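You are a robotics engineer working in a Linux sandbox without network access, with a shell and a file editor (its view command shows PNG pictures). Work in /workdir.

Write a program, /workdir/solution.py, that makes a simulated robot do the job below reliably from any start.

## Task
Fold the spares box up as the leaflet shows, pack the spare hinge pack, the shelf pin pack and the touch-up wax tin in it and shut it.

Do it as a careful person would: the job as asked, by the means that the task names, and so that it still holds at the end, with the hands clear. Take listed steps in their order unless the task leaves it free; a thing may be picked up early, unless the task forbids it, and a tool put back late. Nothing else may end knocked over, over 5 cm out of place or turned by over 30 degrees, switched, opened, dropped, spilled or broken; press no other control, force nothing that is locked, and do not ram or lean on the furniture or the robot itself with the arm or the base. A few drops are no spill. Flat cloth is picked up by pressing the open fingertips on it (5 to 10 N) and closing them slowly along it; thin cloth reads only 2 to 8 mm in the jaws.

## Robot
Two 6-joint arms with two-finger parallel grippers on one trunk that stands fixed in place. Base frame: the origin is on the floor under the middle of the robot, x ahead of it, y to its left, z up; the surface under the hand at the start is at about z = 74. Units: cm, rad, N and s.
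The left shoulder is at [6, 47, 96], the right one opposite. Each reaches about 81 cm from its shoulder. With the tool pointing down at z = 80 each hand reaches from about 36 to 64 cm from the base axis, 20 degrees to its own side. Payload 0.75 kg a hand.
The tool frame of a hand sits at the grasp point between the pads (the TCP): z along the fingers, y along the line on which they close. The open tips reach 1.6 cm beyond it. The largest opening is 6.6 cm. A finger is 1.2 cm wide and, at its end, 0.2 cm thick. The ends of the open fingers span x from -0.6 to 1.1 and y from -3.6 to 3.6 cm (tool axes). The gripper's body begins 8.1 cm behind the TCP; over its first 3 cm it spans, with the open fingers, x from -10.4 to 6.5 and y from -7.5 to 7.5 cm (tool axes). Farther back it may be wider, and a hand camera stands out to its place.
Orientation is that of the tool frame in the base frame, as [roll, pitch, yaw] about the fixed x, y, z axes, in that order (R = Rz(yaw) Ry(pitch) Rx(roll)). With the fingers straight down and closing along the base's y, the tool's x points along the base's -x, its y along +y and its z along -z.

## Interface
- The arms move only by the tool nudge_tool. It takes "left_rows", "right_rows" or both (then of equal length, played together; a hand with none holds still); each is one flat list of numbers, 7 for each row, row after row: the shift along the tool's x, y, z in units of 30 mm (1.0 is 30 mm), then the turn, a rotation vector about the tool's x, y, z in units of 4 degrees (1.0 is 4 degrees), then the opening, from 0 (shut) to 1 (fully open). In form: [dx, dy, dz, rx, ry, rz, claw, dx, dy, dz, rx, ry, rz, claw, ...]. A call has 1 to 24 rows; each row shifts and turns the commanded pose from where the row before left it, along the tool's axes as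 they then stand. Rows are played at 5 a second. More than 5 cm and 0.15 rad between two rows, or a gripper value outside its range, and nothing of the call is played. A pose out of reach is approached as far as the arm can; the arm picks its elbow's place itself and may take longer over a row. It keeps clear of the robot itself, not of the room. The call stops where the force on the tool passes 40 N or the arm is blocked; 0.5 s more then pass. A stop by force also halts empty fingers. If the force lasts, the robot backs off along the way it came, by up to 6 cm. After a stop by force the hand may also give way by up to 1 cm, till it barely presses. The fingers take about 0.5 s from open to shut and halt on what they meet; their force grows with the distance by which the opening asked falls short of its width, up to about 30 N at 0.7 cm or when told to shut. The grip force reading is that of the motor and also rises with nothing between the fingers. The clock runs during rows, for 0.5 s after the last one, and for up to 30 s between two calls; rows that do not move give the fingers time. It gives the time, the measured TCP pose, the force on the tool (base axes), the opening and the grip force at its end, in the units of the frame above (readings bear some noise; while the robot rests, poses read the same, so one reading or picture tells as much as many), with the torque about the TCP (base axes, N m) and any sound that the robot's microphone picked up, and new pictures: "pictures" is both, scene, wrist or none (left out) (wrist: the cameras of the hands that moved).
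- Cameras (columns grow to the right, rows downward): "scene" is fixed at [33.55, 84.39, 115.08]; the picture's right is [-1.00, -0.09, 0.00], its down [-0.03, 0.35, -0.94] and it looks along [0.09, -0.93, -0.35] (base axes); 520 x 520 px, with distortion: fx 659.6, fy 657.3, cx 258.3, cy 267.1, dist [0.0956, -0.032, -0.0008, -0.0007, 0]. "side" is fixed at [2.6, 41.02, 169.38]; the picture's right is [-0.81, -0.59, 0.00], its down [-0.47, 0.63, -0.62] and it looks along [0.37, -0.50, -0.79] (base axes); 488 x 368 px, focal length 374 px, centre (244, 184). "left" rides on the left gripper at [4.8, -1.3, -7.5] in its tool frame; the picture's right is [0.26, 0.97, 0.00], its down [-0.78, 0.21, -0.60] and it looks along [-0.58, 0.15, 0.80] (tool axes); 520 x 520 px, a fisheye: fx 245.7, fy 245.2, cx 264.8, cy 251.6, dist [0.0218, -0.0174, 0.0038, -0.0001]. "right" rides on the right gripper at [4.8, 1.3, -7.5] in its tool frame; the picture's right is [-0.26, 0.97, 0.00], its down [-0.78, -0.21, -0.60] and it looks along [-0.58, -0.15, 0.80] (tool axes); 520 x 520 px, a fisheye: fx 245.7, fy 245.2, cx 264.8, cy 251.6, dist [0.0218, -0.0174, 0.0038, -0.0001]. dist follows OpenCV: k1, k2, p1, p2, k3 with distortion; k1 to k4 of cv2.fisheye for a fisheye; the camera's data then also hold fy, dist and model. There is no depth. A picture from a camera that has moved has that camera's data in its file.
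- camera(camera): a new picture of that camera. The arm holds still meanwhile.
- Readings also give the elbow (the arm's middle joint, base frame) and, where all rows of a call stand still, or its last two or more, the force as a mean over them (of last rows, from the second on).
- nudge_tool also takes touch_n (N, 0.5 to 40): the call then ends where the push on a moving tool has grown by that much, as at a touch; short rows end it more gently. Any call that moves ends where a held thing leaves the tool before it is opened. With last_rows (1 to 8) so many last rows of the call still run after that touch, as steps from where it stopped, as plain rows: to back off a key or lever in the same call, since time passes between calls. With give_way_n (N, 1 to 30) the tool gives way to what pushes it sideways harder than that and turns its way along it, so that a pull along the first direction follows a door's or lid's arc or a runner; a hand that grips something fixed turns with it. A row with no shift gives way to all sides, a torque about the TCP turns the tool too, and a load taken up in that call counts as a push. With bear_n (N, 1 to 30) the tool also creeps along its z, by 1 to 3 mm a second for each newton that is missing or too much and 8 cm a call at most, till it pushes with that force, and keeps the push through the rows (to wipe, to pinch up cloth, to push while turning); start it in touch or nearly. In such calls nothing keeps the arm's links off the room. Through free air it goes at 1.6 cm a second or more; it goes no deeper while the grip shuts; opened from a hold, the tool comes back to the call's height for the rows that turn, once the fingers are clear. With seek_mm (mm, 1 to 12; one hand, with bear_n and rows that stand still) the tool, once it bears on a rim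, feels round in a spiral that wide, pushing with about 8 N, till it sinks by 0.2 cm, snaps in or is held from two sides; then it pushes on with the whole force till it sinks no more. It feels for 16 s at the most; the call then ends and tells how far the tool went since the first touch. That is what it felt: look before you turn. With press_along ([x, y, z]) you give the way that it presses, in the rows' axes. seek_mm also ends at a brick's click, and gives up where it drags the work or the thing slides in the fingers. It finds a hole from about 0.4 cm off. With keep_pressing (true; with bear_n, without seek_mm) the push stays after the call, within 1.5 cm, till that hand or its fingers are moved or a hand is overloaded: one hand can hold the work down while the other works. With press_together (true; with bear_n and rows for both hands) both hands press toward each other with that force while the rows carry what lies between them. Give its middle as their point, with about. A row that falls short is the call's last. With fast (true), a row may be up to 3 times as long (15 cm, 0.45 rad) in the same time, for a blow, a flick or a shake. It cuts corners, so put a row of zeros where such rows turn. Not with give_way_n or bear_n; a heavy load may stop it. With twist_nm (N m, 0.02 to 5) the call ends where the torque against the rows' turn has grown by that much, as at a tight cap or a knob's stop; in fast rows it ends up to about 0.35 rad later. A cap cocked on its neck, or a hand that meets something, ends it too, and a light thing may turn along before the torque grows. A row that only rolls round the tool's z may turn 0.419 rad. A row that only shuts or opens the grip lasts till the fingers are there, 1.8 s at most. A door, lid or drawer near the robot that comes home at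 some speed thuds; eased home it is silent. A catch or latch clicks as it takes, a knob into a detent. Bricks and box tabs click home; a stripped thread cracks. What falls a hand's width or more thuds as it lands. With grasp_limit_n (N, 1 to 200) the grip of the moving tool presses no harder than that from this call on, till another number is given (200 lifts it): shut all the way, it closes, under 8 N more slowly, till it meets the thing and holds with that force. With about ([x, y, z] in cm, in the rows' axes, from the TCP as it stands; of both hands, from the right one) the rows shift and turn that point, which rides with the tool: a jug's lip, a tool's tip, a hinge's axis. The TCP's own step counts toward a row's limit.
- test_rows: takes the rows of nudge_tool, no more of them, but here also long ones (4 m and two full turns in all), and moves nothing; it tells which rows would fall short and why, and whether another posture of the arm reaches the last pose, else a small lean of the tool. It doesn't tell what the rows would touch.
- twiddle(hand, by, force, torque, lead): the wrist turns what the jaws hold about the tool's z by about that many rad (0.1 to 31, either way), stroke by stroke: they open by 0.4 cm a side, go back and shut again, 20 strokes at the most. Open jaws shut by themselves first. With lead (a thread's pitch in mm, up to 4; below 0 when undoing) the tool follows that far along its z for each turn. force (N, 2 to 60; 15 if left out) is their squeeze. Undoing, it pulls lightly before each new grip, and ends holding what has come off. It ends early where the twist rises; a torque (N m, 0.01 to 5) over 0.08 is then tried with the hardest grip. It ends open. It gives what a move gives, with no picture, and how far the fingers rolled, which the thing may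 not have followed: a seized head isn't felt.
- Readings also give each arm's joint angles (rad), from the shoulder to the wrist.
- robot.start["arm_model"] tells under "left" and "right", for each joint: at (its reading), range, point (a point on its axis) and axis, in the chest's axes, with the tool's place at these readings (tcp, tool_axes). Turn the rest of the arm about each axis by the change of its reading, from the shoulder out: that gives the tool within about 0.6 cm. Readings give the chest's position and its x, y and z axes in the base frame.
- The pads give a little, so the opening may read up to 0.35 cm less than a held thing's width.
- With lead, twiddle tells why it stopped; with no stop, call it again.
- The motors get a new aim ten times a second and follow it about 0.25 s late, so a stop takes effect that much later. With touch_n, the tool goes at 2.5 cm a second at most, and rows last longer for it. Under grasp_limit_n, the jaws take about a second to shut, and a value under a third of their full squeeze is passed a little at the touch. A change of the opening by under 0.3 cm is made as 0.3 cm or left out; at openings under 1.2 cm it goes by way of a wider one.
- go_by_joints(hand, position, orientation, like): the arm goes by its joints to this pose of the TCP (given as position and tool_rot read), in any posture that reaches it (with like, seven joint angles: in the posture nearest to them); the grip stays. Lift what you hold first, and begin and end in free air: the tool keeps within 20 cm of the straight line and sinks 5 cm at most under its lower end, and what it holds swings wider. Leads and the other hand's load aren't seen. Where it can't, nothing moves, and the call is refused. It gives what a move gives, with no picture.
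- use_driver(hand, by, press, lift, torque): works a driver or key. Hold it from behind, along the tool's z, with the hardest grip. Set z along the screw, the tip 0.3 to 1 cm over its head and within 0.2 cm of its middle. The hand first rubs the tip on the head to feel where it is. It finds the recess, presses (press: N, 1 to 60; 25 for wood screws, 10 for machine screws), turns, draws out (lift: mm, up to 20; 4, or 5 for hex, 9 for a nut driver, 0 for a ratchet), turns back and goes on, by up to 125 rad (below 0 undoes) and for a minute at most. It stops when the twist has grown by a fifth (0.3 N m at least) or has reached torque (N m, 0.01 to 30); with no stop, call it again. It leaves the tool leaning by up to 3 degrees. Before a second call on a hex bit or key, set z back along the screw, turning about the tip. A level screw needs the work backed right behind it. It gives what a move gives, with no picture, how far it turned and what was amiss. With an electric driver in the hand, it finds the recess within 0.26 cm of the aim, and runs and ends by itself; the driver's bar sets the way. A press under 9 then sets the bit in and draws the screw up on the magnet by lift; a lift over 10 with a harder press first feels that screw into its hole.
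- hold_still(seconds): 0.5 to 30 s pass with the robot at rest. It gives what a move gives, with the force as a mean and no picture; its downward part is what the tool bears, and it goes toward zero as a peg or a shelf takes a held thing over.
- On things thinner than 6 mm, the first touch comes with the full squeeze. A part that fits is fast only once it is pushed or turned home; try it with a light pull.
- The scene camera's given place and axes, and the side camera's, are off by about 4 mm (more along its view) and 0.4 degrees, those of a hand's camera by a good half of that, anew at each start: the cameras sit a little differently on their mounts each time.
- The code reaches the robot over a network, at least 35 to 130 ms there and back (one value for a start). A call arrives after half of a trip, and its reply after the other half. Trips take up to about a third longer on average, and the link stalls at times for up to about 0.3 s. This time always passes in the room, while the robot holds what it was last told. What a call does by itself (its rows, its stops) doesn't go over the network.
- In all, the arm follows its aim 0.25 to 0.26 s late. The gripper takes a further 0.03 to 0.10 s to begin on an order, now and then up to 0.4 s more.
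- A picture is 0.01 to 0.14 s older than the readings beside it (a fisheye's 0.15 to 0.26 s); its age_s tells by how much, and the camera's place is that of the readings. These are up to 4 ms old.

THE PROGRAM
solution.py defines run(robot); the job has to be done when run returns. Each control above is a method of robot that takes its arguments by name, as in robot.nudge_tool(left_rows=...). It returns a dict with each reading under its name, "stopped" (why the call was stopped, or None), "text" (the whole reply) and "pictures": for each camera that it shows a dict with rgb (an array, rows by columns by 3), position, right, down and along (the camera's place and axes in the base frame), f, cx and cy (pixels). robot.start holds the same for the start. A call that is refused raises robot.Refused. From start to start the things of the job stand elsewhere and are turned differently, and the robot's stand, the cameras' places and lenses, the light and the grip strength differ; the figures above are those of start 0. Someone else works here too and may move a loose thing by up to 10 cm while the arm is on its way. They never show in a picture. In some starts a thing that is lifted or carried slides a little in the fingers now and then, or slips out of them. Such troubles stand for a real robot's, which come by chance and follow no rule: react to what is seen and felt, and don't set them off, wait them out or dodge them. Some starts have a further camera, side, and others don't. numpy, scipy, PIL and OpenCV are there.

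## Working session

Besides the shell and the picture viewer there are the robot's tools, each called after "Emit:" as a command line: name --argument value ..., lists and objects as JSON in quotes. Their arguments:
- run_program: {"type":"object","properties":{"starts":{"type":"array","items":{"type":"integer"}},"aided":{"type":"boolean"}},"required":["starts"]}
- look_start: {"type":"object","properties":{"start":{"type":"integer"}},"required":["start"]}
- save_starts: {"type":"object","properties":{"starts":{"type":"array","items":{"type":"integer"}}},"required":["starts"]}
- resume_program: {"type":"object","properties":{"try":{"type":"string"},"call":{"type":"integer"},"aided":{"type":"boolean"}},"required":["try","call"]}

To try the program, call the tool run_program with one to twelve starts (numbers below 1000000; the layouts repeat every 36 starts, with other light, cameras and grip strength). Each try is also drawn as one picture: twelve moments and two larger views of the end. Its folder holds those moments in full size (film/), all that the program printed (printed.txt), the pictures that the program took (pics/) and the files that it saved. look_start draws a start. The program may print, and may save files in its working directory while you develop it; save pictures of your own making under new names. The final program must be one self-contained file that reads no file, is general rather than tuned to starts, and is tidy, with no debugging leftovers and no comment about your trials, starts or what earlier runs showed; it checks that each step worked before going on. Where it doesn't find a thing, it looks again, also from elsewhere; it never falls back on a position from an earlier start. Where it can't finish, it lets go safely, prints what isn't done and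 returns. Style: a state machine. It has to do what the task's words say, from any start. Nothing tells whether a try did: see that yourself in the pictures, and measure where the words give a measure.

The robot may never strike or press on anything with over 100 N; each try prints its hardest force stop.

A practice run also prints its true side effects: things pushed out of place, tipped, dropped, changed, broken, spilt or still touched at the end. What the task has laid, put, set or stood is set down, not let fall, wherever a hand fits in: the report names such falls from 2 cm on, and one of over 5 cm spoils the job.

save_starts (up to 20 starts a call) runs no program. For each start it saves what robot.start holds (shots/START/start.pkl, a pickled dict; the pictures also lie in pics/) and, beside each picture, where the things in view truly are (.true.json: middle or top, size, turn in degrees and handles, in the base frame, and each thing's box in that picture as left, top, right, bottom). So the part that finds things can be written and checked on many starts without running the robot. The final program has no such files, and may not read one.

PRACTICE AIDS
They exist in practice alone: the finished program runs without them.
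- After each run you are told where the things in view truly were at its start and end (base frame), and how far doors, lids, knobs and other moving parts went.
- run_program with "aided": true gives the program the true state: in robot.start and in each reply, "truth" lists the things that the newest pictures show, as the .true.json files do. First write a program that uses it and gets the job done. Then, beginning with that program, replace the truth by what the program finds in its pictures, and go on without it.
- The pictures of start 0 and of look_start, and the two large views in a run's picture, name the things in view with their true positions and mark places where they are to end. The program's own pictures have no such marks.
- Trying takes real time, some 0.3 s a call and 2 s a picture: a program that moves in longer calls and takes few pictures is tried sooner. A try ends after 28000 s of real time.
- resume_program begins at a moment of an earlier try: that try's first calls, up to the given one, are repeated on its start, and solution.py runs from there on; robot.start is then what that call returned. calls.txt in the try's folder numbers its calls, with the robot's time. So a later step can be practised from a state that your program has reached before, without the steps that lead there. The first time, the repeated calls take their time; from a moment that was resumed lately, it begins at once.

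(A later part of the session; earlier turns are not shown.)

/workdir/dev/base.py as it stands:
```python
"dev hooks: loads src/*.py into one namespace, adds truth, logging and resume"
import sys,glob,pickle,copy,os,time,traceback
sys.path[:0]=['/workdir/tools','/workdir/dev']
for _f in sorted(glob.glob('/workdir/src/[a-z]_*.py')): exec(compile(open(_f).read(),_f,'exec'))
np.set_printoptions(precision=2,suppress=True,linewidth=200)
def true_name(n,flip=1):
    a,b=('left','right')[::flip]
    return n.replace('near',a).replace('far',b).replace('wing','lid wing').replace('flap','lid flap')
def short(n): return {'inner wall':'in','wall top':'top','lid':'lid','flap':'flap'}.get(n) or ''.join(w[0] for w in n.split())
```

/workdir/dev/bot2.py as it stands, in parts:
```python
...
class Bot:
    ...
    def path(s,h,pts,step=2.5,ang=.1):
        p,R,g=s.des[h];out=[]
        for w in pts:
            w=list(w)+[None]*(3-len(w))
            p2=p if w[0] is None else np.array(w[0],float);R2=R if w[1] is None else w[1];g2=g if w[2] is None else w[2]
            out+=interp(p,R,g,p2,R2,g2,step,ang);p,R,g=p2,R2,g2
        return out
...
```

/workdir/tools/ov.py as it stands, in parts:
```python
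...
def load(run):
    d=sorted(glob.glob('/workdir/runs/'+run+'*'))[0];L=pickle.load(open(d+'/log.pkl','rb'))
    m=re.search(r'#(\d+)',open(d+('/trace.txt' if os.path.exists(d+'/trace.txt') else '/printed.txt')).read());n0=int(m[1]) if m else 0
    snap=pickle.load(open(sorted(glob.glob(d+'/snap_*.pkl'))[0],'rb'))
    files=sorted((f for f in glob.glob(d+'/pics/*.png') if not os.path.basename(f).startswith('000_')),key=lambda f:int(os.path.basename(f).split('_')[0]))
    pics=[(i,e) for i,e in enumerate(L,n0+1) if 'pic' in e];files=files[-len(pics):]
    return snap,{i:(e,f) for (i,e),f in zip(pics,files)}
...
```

```bash
cd /workdir && grep -B3 FAULT runs/073_start34/trace.txt | cut -c1-190; sed -n '/FAULT missed/,/== lift_lid/p' runs/073_start34/trace.txt | cut -c1-130; echo "--- 3";  sed -n '/== tuck/,$p' runs/073_start3/trace.txt | cut -c1-150; python3 - <<'E'
import sys;sys.path[:0]=['dev']
from drv import *
L=pickle.load(open('runs/073_start1/log.pkl','rb'))
for i,e in enumerate(L,1):
    if 'out of reach' in e['r'].get('text',''):
        print(i,[l for l in e['r']['text'].split('\n') if 'reach' in l][0][:400]);A=L[i-2]['arms']
        for h in A: print(h,e['arms'][h]['aim'].p.round(1),e['arms'][h]['q'].round(2))
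        break
E
```

```text
#91   sight pin 0.05 [ 0.36 -0.07] 0 
#100 drag l [38.2 -8.  25. ]
#115   look l 1p q0.92  @40.0,-5.3,28 e0.2,-0.1,-0
#115 FAULT no room to work ['sides:151', 'prise_up:113', 'arrange:319']
--
#173   look r 1p q0.83  @29.2,-13.2,22 e0.2,-0.2,-0
#173 drag r [ 36.8 -12.   21.8]
#185   look r 1p q0.91  @36.0,-11.6,22 e0.1,-0.1,0
#185 FAULT no room to work ['sides:151', 'prise_up:113', 'arrange:319']
--
#368 sweep_ear r
#380   look r 1p q0.72 ffe=86/86 @35.2,-7.9,-2 e0.1,-0.1,-0
#383 clamp l
#392 FAULT a hand fell short ['ears:174', '__enter__:141', 'holding:222', 'perform:44', 'perform:214', 'clamp:32', 'bear:258', 'play:244', 'play:356']
--
#590   look l 1p q0.82 flap=23/22 @36.3,-9.2,-2 e0.3,0.0,0
#590 press r
#598 raise_back_wall l
#606 FAULT stopped in row 1 (right hand): the force on the tool passed its limit at 40 N (the readings are from after the stop); the commanded pose is now the me ['back_wall:225', 'perform:4
--
#840   sight pin 0.05 [ 0.42 -0.06] 0 
#843   look r 1p q0.86  @38.8,-7.5,-6 e0.3,-0.1,0
#846   sight pin 0.06 [ 0.38 -0.11] 1 
#849 FAULT missed the shelf pin pack ['pack:262', '__enter__:141', 'in_hand:439', 'pick:415']
#849 FAULT missed the shelf pin pack ['pack:262', '__enter__:141', 'in_hand:439', 'pick:415']
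== recover #849 t=1774 fw=90/90 top=78/81 in=100/98 bw=5/6? flap=66/66 ns=89/89? nW=91/93 nfe=90/90 nbe=86/85 fs=89/89 fW=95/95 ff
#857   look l 1p q0.82  @38.7,-7.6,-6 e0.2,-0.2,0
== pack #857 t=1791 fw=90/90? top=77/81 in=100/98 bw=5/6 flap=66/66 ns=89/89 nW=91/93 nfe=90/90? nbe=85/85 fs=89/89 fW=95/95 ffe=9
#861   sight pin 0.09 [0.35 0.06] 0 (6.0, 2.2, 4.2)
#864   look r 1p q0.82  @38.7,-7.6,-6 e0.2,-0.2,0
#868   sight pin 0.10 [ 0.42 -0.07] 1 (6.0, 2.2, 4.2)
#878   sight pin 0.11 [0.44 0.11] 2 (6.0, 2.2, 4.2)
#882   sight wax 0.03 [ 0.13 -0.07] -59 
#885   look l 1p q0.66  @38.7,-7.5,-6 e0.2,-0.1,0
#888   sight wax 0.03 [ 0.21 -0.08] 65 
#900   sight wax inf [0.09 0.08] 65 
#904   sight wax 0.41 [ 1.77 -0.28] 31 
#908   sight wax 0.07 [0.36 0.04] 16 
== lift_lid #908 t=1896 fw=91/90 top=77/81 in=100/98 bw=5/6 flap=66/66? ns=89/89 nW=91/93 nfe=90/90 nbe=85/85 fs=89/89 fW=95/95? f
--- 3
== tuck #846 t=1786 fw=90/90 top=75/83 in=100/96 bw=1/86 lid=26/53 flap=67/66 ns=89/89? nW=92/90 nfe=90/90 nbe=90/89 fs=89/89? fW=97/95 ffe=90/90? fbe
#854   look r 2p q0.80 lid=53/51 flap=66/66 @39.0,-4.4,-1 e0.3,0.1,0
#858   look r 1p q0.83 lid=56/54 flap=66/66 @39.1,-4.4,-1 e0.3,0.2,-0
#862   look r 1p q0.85 lid=59/58 flap=66/66 @39.1,-4.5,-1 e0.2,0.2,-0
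#868 FAULT stopped in row 15 (left hand): the force on the tool passed its limit at 40 N (the readings are from after the stop); the commanded pose is
== recover #868 t=1838 fw=90/90 top=75/83 in=100/96 bw=90/90 lid=59/66 flap=66/104 ns=89/89? nW=91/90? nfe=90/90 nbe=90/91 fs=89/89? fW=97/95 ffe=90/9
#880   look l 1p q0.67  @39.3,-4.8,-2 e0.3,0.1,-1
== lift_lid #880 t=1862 fw=90/90 top=75/83 in=100/96 bw=47/49 lid=42/40 flap=66/68 ns=89/89 nW=91/90 nfe=90/90 nbe=90/86 fs=91/89? fW=97/95 ffe=90/90?
== shut #880 t=1862 fw=90/90 top=75/83 in=100/96 bw=47/49 lid=42/40 flap=66/68 ns=89/89 nW=91/90 nfe=90/90 nbe=90/86 fs=91/89? fW=97/95 ffe=90/90? fbe
#880 press r
#889 bring_lid_over l
== tuck #901 t=1936 fw=90/90 top=75/83 in=100/96 bw=48/84 lid=41/56 flap=67/68 ns=89/89? nW=90/90 nfe=90/90 nbe=90/89 fs=90/89? fW=96/95 ffe=90/90? fb
#907   look r 1p q0.86 lid=54/53 flap=67/68 @39.7,-5.3,-2 e0.3,0.2,0
#911   look r 1p q0.83 lid=56/55 flap=67/68 @39.7,-5.4,-2 e0.2,0.2,0
#915   look r 1p q0.86 lid=59/58 flap=67/68 @39.8,-5.4,-2 e0.3,0.3,0
#926   look r 1p q0.82 lid=70/66 @40.0,-6.3,-2 e0.2,-0.2,0
#933   look r 2p q0.77 lid=57/61 flap=68/68 @39.8,-5.6,-1 e0.4,0.2,-0
#937   look r 1p q0.86 lid=67/72 flap=68/68 @39.8,-5.3,-1 e0.4,0.5,-0
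#941   look r 1p q0.88 lid=64/66 flap=68/68 @39.7,-5.4,-1 e0.3,0.4,0
#951   look r 1p q0.85 lid=81/82 @39.8,-5.3,-1 e0.3,0.3,0
== check #961 t=2098 fw=87/90 top=74/84 in=100/96 bw=88/88 lid=4/94 flap=88/86 ns=89/90? nW=90/90? nfe=90/90 nbe=90/90 fs=90/90? fW=96/95 ffe=90/90 fb
#966   look r 1p q0.87 lid=92/94 @40.0,-5.3,-1 e0.5,0.3,0
END fw=88/90 top=74/84 in=100/96 bw=89/88 lid=92/94 flap=88/86 ns=89/90 nW=90/90 nfe=90/90 nbe=90/90 fs=92/90? fW=96/95? ffe=90/90 fbe=90/90? @40.0,-5
457 right hand out of reach, approached as far as the arm can: row 4 (row 4: the arm would meet the robot's body; short by 0.9 cm and 0.0 rad)
left [30. 40. 96.] [-0.28 -0.32  2.19  0.02  1.3  -0.29]
right [22.5 -6.3 78.8] [1.19 0.53 1.7  0.   0.92 2.68]
```

```bash
cd /workdir && wc -l src/*.py && ls runs | tail -20
```

```text
   357 src/a_arm.py
   174 src/b_box.py
   358 src/c_sight.py
   174 src/d_room.py
   336 src/e_moves.py
   470 src/f_bench.py
   426 src/g_job.py
  2295 total
069_start35
070_start35
071_start12
071_start21
071_start25
071_start32
072_start10
072_start14
072_start20
072_start3
072_start32
072_start34
073_start1
073_start14
073_start22
073_start3
073_start31
073_start33
073_start34
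073_start8
```

```bash
cd /workdir && cat src/a_arm.py src/b_box.py
```

```text
import copy
import itertools
import re
from collections import Counter, namedtuple
from contextlib import contextmanager, suppress

import cv2
import numpy as np
from scipy.ndimage import map_coordinates, maximum_filter1d
from scipy.optimize import least_squares
from scipy.spatial import cKDTree
from scipy.spatial.transform import Rotation

X, Y, Z = np.eye(3)


class Fault(Exception):
    """A step has not gone as planned."""


def unit(v):
    return np.asarray(v, float) / np.linalg.norm(v)


def cos(degrees):
    return np.cos(np.radians(degrees))


def sin(degrees):
    return np.sin(np.radians(degrees))


def turn(vector):
    """The rotation matrix of a rotation vector (rad)."""
    return cv2.Rodrigues(np.asarray(vector, float))[0]


def spin(axis, degrees):
    return turn(np.radians(degrees) * np.asarray(axis))


def turn_of(matrix):
    return Rotation.from_matrix(matrix).as_rotvec()


def span(first, last, step):
    """Even steps of at most `step` after `first`, up to and with `last`."""
    count = max(1, int(np.ceil(abs(last - first) / step)))
    return np.linspace(first, last, count + 1)[1:]


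# ---------------------------------------------------------------------------------- arms

TIP = 1.6           # from the TCP to the fingertips
OPEN = 6.6          # widest opening
JOINTS = [0, 1, 3, 4, 5, 6]
SOFTNESS = np.array([.003, .002, .003, .008, .008, .01])    # rad per N m
STICTION = np.array([.002, .014, .008, .003, .003, .005])   # rad by which a joint trails

# p: the point between the fingertips, R: the tool's axes, w: the opening
Pose = namedtuple("Pose", "p R w")


def axes(fingers, camera):
    """Tool axes from the way the fingers point and the side that the camera is on."""
    z = unit(fingers)
    x = unit(camera - z * (z @ camera))
    return np.column_stack([x, np.cross(z, x), z])


def between(start, end, t):
    return Pose(start.p + t * (end.p - start.p), start.R @ turn(t * turn_of(start.R.T @ end.R)),
                start.w + t * (end.w - start.w))


def strides(start, end, step, angle):
    """How many rows of at most `step` cm and `angle` degrees lie between two poses."""
    twist = np.degrees(np.linalg.norm(turn_of(start.R.T @ end.R)))
    return max(1, int(np.ceil(max(np.linalg.norm(end.p - start.p) / step, twist / angle) - 1e-6)))


def glide(start, poses, step=2.5, angle=6.):
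    """Straight legs through the poses."""
    rows = []
    for end in poses:
        count = strides(start, end, step, angle)
        rows += [between(start, end, (k + 1) / count) for k in range(count)]
        start = end
    return rows


def subdivide(tracks, step, angle):
    """Tracks of poses that are played together, less their first pose, in rows no longer than this."""
    legs = list(zip(*(zip(track, track[1:]) for track in tracks)))
    counts = [max(strides(*leg, step, angle) for leg in together) for together in legs]
    return [[between(*together[k], (i + 1) / count) for together, count in zip(legs, counts)
             for i in range(count)] for k in range(len(tracks))]


class Arm:
    """Kinematics of one arm, and the commands that make up for its sag and friction."""

    def __init__(self, name, reading):
        model = reading["arm_model"][name]
        points = np.array(model["point"])[JOINTS] + reading["chest position"]
        hinges = np.array(model["axis"])[JOINTS]
        up = np.sign(hinges[0, 2])
        self.name = name
        self.signs = np.array([up, 1, 1, up, 1, up])
        self.limits = np.array(model["range"])[JOINTS]
        self.shoulder = points[1]
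        tcp = np.array(model["tcp"]) + reading["chest position"]
        self.upper = np.linalg.norm(points[2] - points[1])
        self.fore = np.linalg.norm(points[4] - points[2])
        self.hand = np.linalg.norm(tcp - points[4]) + TIP
        rise = points[2] - points[1]
        self.crank = np.arctan2(rise @ np.cross(hinges[1], Z), rise[2]) - model["at"][1]
        self.offset = np.zeros(6)       # true joint angles less those that are read
        self.stand = np.zeros(3)        # how far the arm truly stands from where it is said to
        self.heading = np.zeros(6)      # the way each joint last moved
        self.load = np.zeros(3)         # the force that the hand is to exert
        self.borne = np.zeros(3)        # the force that it has been exerting
        self.trim = np.zeros(3)         # added to the aim where the hand has been found to lag
        self.read(reading)
        self.command = self.reported
        self.aim = self.pose
        self.meant = self.angles        # the joint angles last aimed at

    def read(self, reading):
        self.angles = np.array(reading[self.name + "_joint angles"])[JOINTS] * self.signs
        self.width = reading[self.name + "_grip_width"]
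        self.squeeze = reading[self.name + "_grip_force"]
        R = Rotation.from_euler("xyz", reading[self.name + "_tool_rot"]).as_matrix()
        self.reported = Pose(reading[self.name + "_position"] + TIP * R[:, 2], R, self.width)

    @property
    def pose(self):
        """Where the hand truly is."""
        return Pose(*self.forward(self.angles + self.offset)[:2], self.width)

    def forward(self, q):
        """Fingertip point, tool axes, and a point and the axis of every joint."""
        frames = [np.eye(3)]
        for axis, angle in zip((Z, Y, Y, Z, Y, Z), q):
            frames.append(frames[-1] @ turn(axis * angle))
        shoulder = self.shoulder + self.stand
        elbow = shoulder + frames[2] @ turn(Y * self.crank)[:, 2] * self.upper
        wrist = elbow + frames[3][:, 2] * self.fore
        points = np.array([shoulder, shoulder, elbow, wrist, wrist, wrist])
        hinges = np.array([f[:, k] for f, k in zip(frames, (2, 1, 1, 2, 1, 2))])
        return wrist + frames[6][:, 2] * self.hand, frames[6], points, hinges

    def inverse(self, pose, margin=.02):
        """Joint angles for a pose, elbow up, or None where it is out of reach."""
        x, y, z = pose.p - self.hand * pose.R[:, 2] - self.shoulder - self.stand
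        reach = np.sqrt(x * x + y * y + z * z)
        if not 20 < reach < self.upper + self.fore - .3:
            return None
        slant = np.arctan2(np.hypot(x, y), z)
        excess = (self.upper ** 2 - self.fore ** 2) / reach
        upper = slant - np.arccos((reach + excess) / (2 * self.upper)) - self.crank
        fore = slant + np.arccos((reach - excess) / (2 * self.fore))
        waist = np.arctan2(y, x)
        R = (turn(Z * waist) @ turn(Y * fore)).T @ pose.R
        q = np.array([waist, upper, fore - upper, np.arctan2(R[1, 2], R[0, 2]),
                      np.arccos(np.clip(R[2, 2], -1, 1)), np.arctan2(R[2, 1], -R[2, 0])])
        read = (q - self.offset) * self.signs
        inside = (read > self.limits[:, 0] + margin) & (read < self.limits[:, 1] - margin)
        return q if inside.all() else None

    def solve(self, pose):
        q = self.inverse(pose)
        if q is None:
            raise Fault(f"the {self.name} hand can't reach {np.round(pose.p, 1)}")
        return q

    def sag(self, q, force):
        """How far the joints give under the arm's weight and a force that the hand exerts."""
        tip, R, points, hinges = self.forward(q)
        elbow, wrist = points[2], points[3]
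        weights = ((1, .8, self.shoulder + .7 * (elbow - self.shoulder)),
                   (2, .32, elbow + (wrist - elbow) / 3),
                   (3, .41, wrist + (elbow - wrist) / 6),
                   (4, .12, wrist + 5 * R[:, 2]),
                   (5, .7, tip - 14.1 * R[:, 2] - R[:, 0]))
        moment = np.cross(tip - points, -force)
        for last, mass, centre in weights:
            moment[:last + 1] += np.cross(centre - points[:last + 1], -9.81 * mass * Z)
        return SOFTNESS * (moment * hinges).sum(1) / 100

    def commands(self, path):
        """For each pose of the path, the command that brings the hand there."""
        angles = [self.solve(pose._replace(p=pose.p + self.trim)) for pose in path]
        result = []
        for k, (pose, q) in enumerate(zip(path, angles)):
            self.heading = np.clip(self.heading + (q - self.meant) / .002, -1, 1)
            self.meant = q
            force = self.borne + (self.load - self.borne) * min(1, (k + 1) / 3)
            asked = q - self.offset - self.sag(q, force) + STICTION * self.heading
            tip, R = self.forward(asked)[:2]
            result.append(Pose(tip - self.stand, R, pose.w))
        self.borne = self.load
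        return result

    def rows(self, commands):
        """The commands as the flat list that nudge_tool takes."""
        numbers, last = [], self.command
        for pose in commands:
            shift = (pose.p - TIP * pose.R[:, 2]) - (last.p - TIP * last.R[:, 2])
            numbers += [*(last.R.T @ shift / 3), *(np.degrees(turn_of(last.R.T @ pose.R)) / 4),
                        np.clip(pose.w / OPEN, 0, 1)]
            last = pose
        return [float(n) for n in numbers]

    def sweep(self, start, end):
        """A straight path on which the joints turn evenly."""
        first, last = self.inverse(start), self.solve(end)
        if first is None:
            first = self.angles + self.offset
        count = max(np.abs(last - first).max() / .08, np.linalg.norm(end.p - start.p) / 2.6, 1)
        path = []
        for t in span(0, 1, 1 / count):
            tip, R = self.forward(first + t * (last - first))[:2]
            pose = Pose(start.p + t * (end.p - start.p), R, start.w + t * (end.w - start.w))
            path.append(pose._replace(p=tip) if self.inverse(pose) is None else pose)
        return path


class Hand(Arm):
    """An arm on the rig, with the simple motions that the steps are made of."""

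    def __init__(self, rig, name):
        super().__init__(name, rig.robot.start)
        self.rig = rig

    def anchor(self):
        """Sends the hand to where it is, after which its commanded pose is known exactly."""
        pose, reading = self.reported, self.rig.reading
        self.rig.call("go_by_joints", hand=self.name, position=reading[self.name + "_position"],
                      orientation=reading[self.name + "_tool_rot"], like=reading[self.name + "_joint angles"])
        self.command, self.aim = pose, self.pose._replace(w=self.aim.w)

    def play(self, path, **options):
        self.rig.play({self: path}, **options)

    def go(self, *poses, step=2.5, angle=6., **options):
        self.play(glide(self.aim, poses, step, angle), **options)

    def shift(self, by, **options):
        self.go(self.aim._replace(p=self.aim.p + by), **options)

    def grip(self, width, **options):
        self.play([self.aim._replace(w=width)], **options)

    def bear(self, force):
        """Makes the hand exert this force where it is."""
        self.load = force
        self.play([self.aim] * 3, rest=0)

    def relax(self):
        self.load = self.trim = np.zeros(3)

    def settle(self, ways, within=.12, least=-.8):
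        """Trims the aim till the hand is where it is meant to be, along the given ways."""
        ways = np.atleast_2d(ways)
        for _ in range(3):
            lag = np.clip(ways @ (self.aim.p - self.pose.p), least, .8)
            if np.linalg.norm(lag) < within:
                return
            self.trim = self.trim + lag @ ways
            self.play([self.aim])

    def wait(self, seconds):
        if seconds:
            self.rig.call("hold_still", seconds=seconds)


class Ghost(Hand):
    """Stands in for a hand to find out through which poses a move would take it."""

    def __init__(self):
        self.poses, self.aim, self.width, self.squeeze = [], None, 5., 10.

    @property
    def pose(self):
        return self.aim

    def play(self, path, **options):
        self.poses += path
        self.aim = path[-1]

    def go(self, *poses, **options):
        self.play(list(poses))

    def settle(self, ways, within=0, least=0):
        pass

    def wait(self, seconds):
        pass


class Rig:
    """Plays paths on the robot and keeps the arms' readings."""

    def __init__(self, robot):
        self.robot, self.reading = robot, robot.start
        self.hands = [Hand(self, name) for name in ("left", "right")]
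        self.clicks = 0

    def call(self, control, **arguments):
        try:
            reply = getattr(self.robot, control)(**arguments)
        except self.robot.Refused as refusal:
            raise Fault(str(refusal)) from refusal
        self.take(reply)
        return reply

    def take(self, reply):
        self.reading = reply
        for hand in self.hands:
            hand.read(reply)
        self.clicks += "".join(re.findall("heard:.*", reply["text"])).count("click")

    def play(self, paths, rest=1, carrying=False, **options):
        """Plays a path for each of one or both arms, then `rest` rows at their ends.

        Card that slides out of the jaws ends a call; unless `carrying`, the paths then go on.
        """
        arms, length = list(paths), max(map(len, paths.values())) + rest
        aims = subdivide([[arm.aim] + path + path[-1:] * (length - len(path))
                          for arm, path in paths.items()], 3, 6.7)
        for arm, path in zip(arms, aims):
            for pose in path:
                arm.solve(pose)
        tracks = subdivide([[arm.command] + arm.commands(path) for arm, path in zip(arms, aims)]
                           + [[arm.aim] + path for arm, path in zip(arms, aims)], 4.6, 8.3)
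        commands, aims = dict(zip(arms, tracks)), dict(zip(arms, tracks[len(arms):]))
        first = 0
        while first < len(tracks[0]):
            end = min(first + 24, len(tracks[0]))
            rows = {arm.name + "_rows": arm.rows(commands[arm][first:end]) for arm in arms}
            reply = self.call("nudge_tool", **rows, **options)
            for arm in arms:
                arm.command, arm.aim = commands[arm][end - 1], aims[arm][end - 1]
            trouble = reply["stopped"] or "out of reach" in reply["text"] and "a hand fell short"
            if trouble:
                slid = re.search(r"row (\d+).*left the tool", trouble)
                for arm in paths:
                    arm.command = arm.reported._replace(w=arm.aim.w)
                if slid and not carrying:
                    end = first + int(slid[1]) - 1
                else:
                    for arm in paths:
                        arm.aim = arm.pose._replace(w=arm.aim.w)
                        arm.load = arm.borne = arm.trim = np.zeros(3)
                    raise Fault(trouble)
            first = end


# ---------------------------------------------------------------------------------- the box

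TABLE = 74.         # height of the table
CARD = .28          # thickness of the card


def mirrored(half):
    return half + [(-u, v) for u, v in reversed(half)]


def blank():
    """Each panel of the flat blank: its parent, a point on its crease, its way out, its outline.

    u runs across the blank, away from the robot, and v along it, towards the lid.
    """
    panels = {
        "base": (None, (0, 0), (0, 0), mirrored([(9.65, -8.65), (9.65, 8.65)])),
        "front wall": ("base", (0, -8.65), (0, -1), mirrored([(9.8, -8.65), (9.8, -13.98)])),
        "wall top": ("front wall", (0, -13.98), (0, -1), mirrored([(9.34, -13.98), (9.34, -14.65)])),
        "inner wall": ("wall top", (0, -14.65), (0, -1), mirrored(
            [(9.34, -14.65), (9.34, -19.6), (7.1, -19.6), (6.9, -19.9), (3.75, -19.9), (3.55, -19.6)])),
        "back wall": ("base", (0, 8.65), (0, 1), mirrored([(9.65, 8.65), (9.65, 13.95)])),
        "lid": ("back wall", (0, 13.95), (0, 1), mirrored([(9.2, 13.95), (9.2, 30.27)])),
        "flap": ("lid", (0, 30.27), (0, 1), mirrored([(8.83, 30.27), (7.66, 34.7)])),
    }
    side = np.array([(9.65, -8.32), (14.98, -8.32), (14.98, 8.32), (9.65, 8.32)])
    ear = np.array([(9.95, 8.32), (14.8, 8.32), (14.8, 12.3), (13.85, 14.3), (9.95, 14.3)])
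    wing = np.array([(9.2, 14.6), (10, 14.75), (11, 15.4), (12, 16.5), (13, 18.2), (13.7, 19.7),
                     (13.7, 27.75), (9.2, 29.7)])
    for way, u in (("near", -1), ("far", 1)):
        panels[way + " side"] = "base", (9.65 * u, 0), (u, 0), side * (u, 1)
        panels[way + " wing"] = "lid", (9.2 * u, 23.5), (u, 0), wing * (u, 1)
        for end, v in (("front", -1), ("back", 1)):
            panels[f"{way} {end} ear"] = way + " side", (9.65 * u, 8.32 * v), (0, v), ear * (u, v)
    return {name: Panel(parent, np.array([*crease, CARD / 2]), np.array([*out, 0.]),
                        np.array(outline, float))
            for name, (parent, crease, out, outline) in panels.items()}


Panel = namedtuple("Panel", "parent crease out outline")
PANELS = blank()
NAMES = list(PANELS)
CREASES = NAMES[1:]


def lineage(name):
    return [name] + lineage(PANELS[name].parent) if name else []


# MOVES[i, k]: whether panel k goes along when panel i is folded
MOVES = np.array([[folded in lineage(name) for name in NAMES] for folded in NAMES])


class Shape:
    """Which panel lies where on the flat blank, and points along the panels' edges."""

    def __init__(self):
        self.labels = np.full((1201, 801), -1, np.int16)
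        for k, panel in enumerate(PANELS.values()):
            corners = np.rint((panel.outline + (20, 22)) * 20).astype(np.int32)
            cv2.fillPoly(self.labels, [corners], k)
        rim = []
        for k, panel in enumerate(PANELS.values()):
            for a, b in zip(panel.outline, np.roll(panel.outline, -1, 0)):
                count = int(np.linalg.norm(b - a) / .55)
                out = unit([b[1] - a[1], a[0] - b[0]])
                out *= np.sign(out @ (a - panel.outline.mean(0)))
                rim += [(k, *(a + (b - a) * (i + .5) / count), *out) for i in range(count)]
        rim = np.array(rim)
        self.panel = rim[:, 0].astype(int)
        self.points = np.column_stack([rim[:, 1:3], np.full(len(rim), CARD / 2)])
        self.outs = np.column_stack([rim[:, 3:], np.zeros(len(rim))])
        self.cut = self.label(self.points + .15 * self.outs) < 0
        grid = np.array([(u, v, CARD) for u in np.arange(-14, 15, 2) for v in np.arange(-19, 35, 2)])
        self.faces = grid[self.label(grid) >= 0]

    def label(self, points):
        column = np.clip(np.rint((points[..., 0] + 20) * 20), 0, 800).astype(int)
        row = np.clip(np.rint((points[..., 1] + 22) * 20), 0, 1200).astype(int)
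        return self.labels[row, column]


SHAPE = Shape()


class Box:
    """The box at one moment: its place and the angles of its creases (degrees).

    `flip` is 1 with the lid to the robot's left and -1 with it to the right; as the blank is
    symmetric, its axes are then mirrored and every step works unchanged with the other hand.
    """

    def __init__(self, place, angles, flip):
        self.place, self.flip = np.array(place, float), flip
        self.angles = dict(zip(CREASES, map(float, angles)))
        self.origin = np.array([place[0], place[1], TABLE])
        self.R = spin(Z, place[2]) * [1, flip, 1]
        frames = {}
        for name, panel in PANELS.items():
            R, p = frames.get(panel.parent, (np.eye(3), np.zeros(3)))
            fold = spin(np.cross(panel.out, Z), self.angles.get(name, 0))
            frames[name] = R @ fold, p + R @ (panel.crease - fold @ panel.crease)
        self.turns = np.array([self.R @ R for R, _ in frames.values()])
        self.shifts = np.array([self.origin + self.R @ p for _, p in frames.values()])

    def __getitem__(self, name):
        return self.angles[name]

    def moved(self, place):
        return Box(place, self.angles.values(), self.flip)

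    def bent(self, angles):
        return Box(self.place, {**self.angles, **angles}.values(), self.flip)

    def at(self, u, v, z=0.):
        return self.origin + self.R @ [u, v, z]

    def way(self, u, v, z=0.):
        return self.R @ [u, v, z]

    def local(self, points):
        return (points - self.origin) @ self.R

    def hand(self, u, v, z, camera, lean=0., w=0.):
        """A hand with its fingers down, leaning away from its camera's side by `lean`."""
        side = self.way(*camera)
        return Pose(self.at(u, v, z), axes(side * sin(lean) - Z * cos(lean), side), w)

    def folded(self, points):
        """Where points of the flat blank now are."""
        panel = SHAPE.label(points)
        return np.einsum("nij,nj->ni", self.turns[panel], points) + self.shifts[panel]

    def cloud(self):
        """Points all over the card."""
        return np.vstack([self.rim()[0][::2], self.folded(SHAPE.faces)])

    def rim(self):
        """Where the edge points now are, their ways out of their panels, and the panels' normals."""
        turns = self.turns[SHAPE.panel]
        return (np.einsum("nij,nj->ni", turns, SHAPE.points) + self.shifts[SHAPE.panel],
                np.einsum("nij,nj->ni", turns, SHAPE.outs), turns[:, :, 2])

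    def hits(self, eye, points):
        """For each panel and point, how far before the point the eye's ray meets that panel."""
        start = np.einsum("kji,kj->ki", self.turns, eye - self.shifts)
        rays = (points - eye) @ self.turns
        t = (CARD / 2 - start[:, 2:]) / (rays[..., 2] + 1e-9)
        met = SHAPE.label(start[:, None] + t[..., None] * rays) == np.arange(len(NAMES))[:, None]
        return np.where(met & (t > 0), (1 - t) * np.linalg.norm(points - eye, axis=1), -np.inf)


class Section:
    """A crease seen end on: x runs out of the box and z up, from the table under the crease."""

    def __init__(self, box, name, camera, along=0.):
        panel = PANELS[name]
        self.out, self.camera = box.way(*panel.out), box.way(*camera)
        self.origin = box.at(*panel.crease[:2]) + along * self.camera
        line = panel.crease + along * np.array([*camera, 0]) + np.outer(span(0, 17, .05), panel.out)
        self.length = .05 * (SHAPE.label(line) == NAMES.index(name)).sum()

    def way(self, angle):
        return self.out * cos(angle) + Z * sin(angle)

    def at(self, x, z):
        return self.origin + self.out * x + Z * z

    def hand(self, p, roll, w=0., finger=0):
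        """A hand rolled inwards about the crease, with the middle (0), the inner (-1) or the
        outer (1) fingertip at p."""
        return Pose(p - finger * self.way(roll) * w / 2, axes(-self.way(roll + 90), self.camera), w)
```

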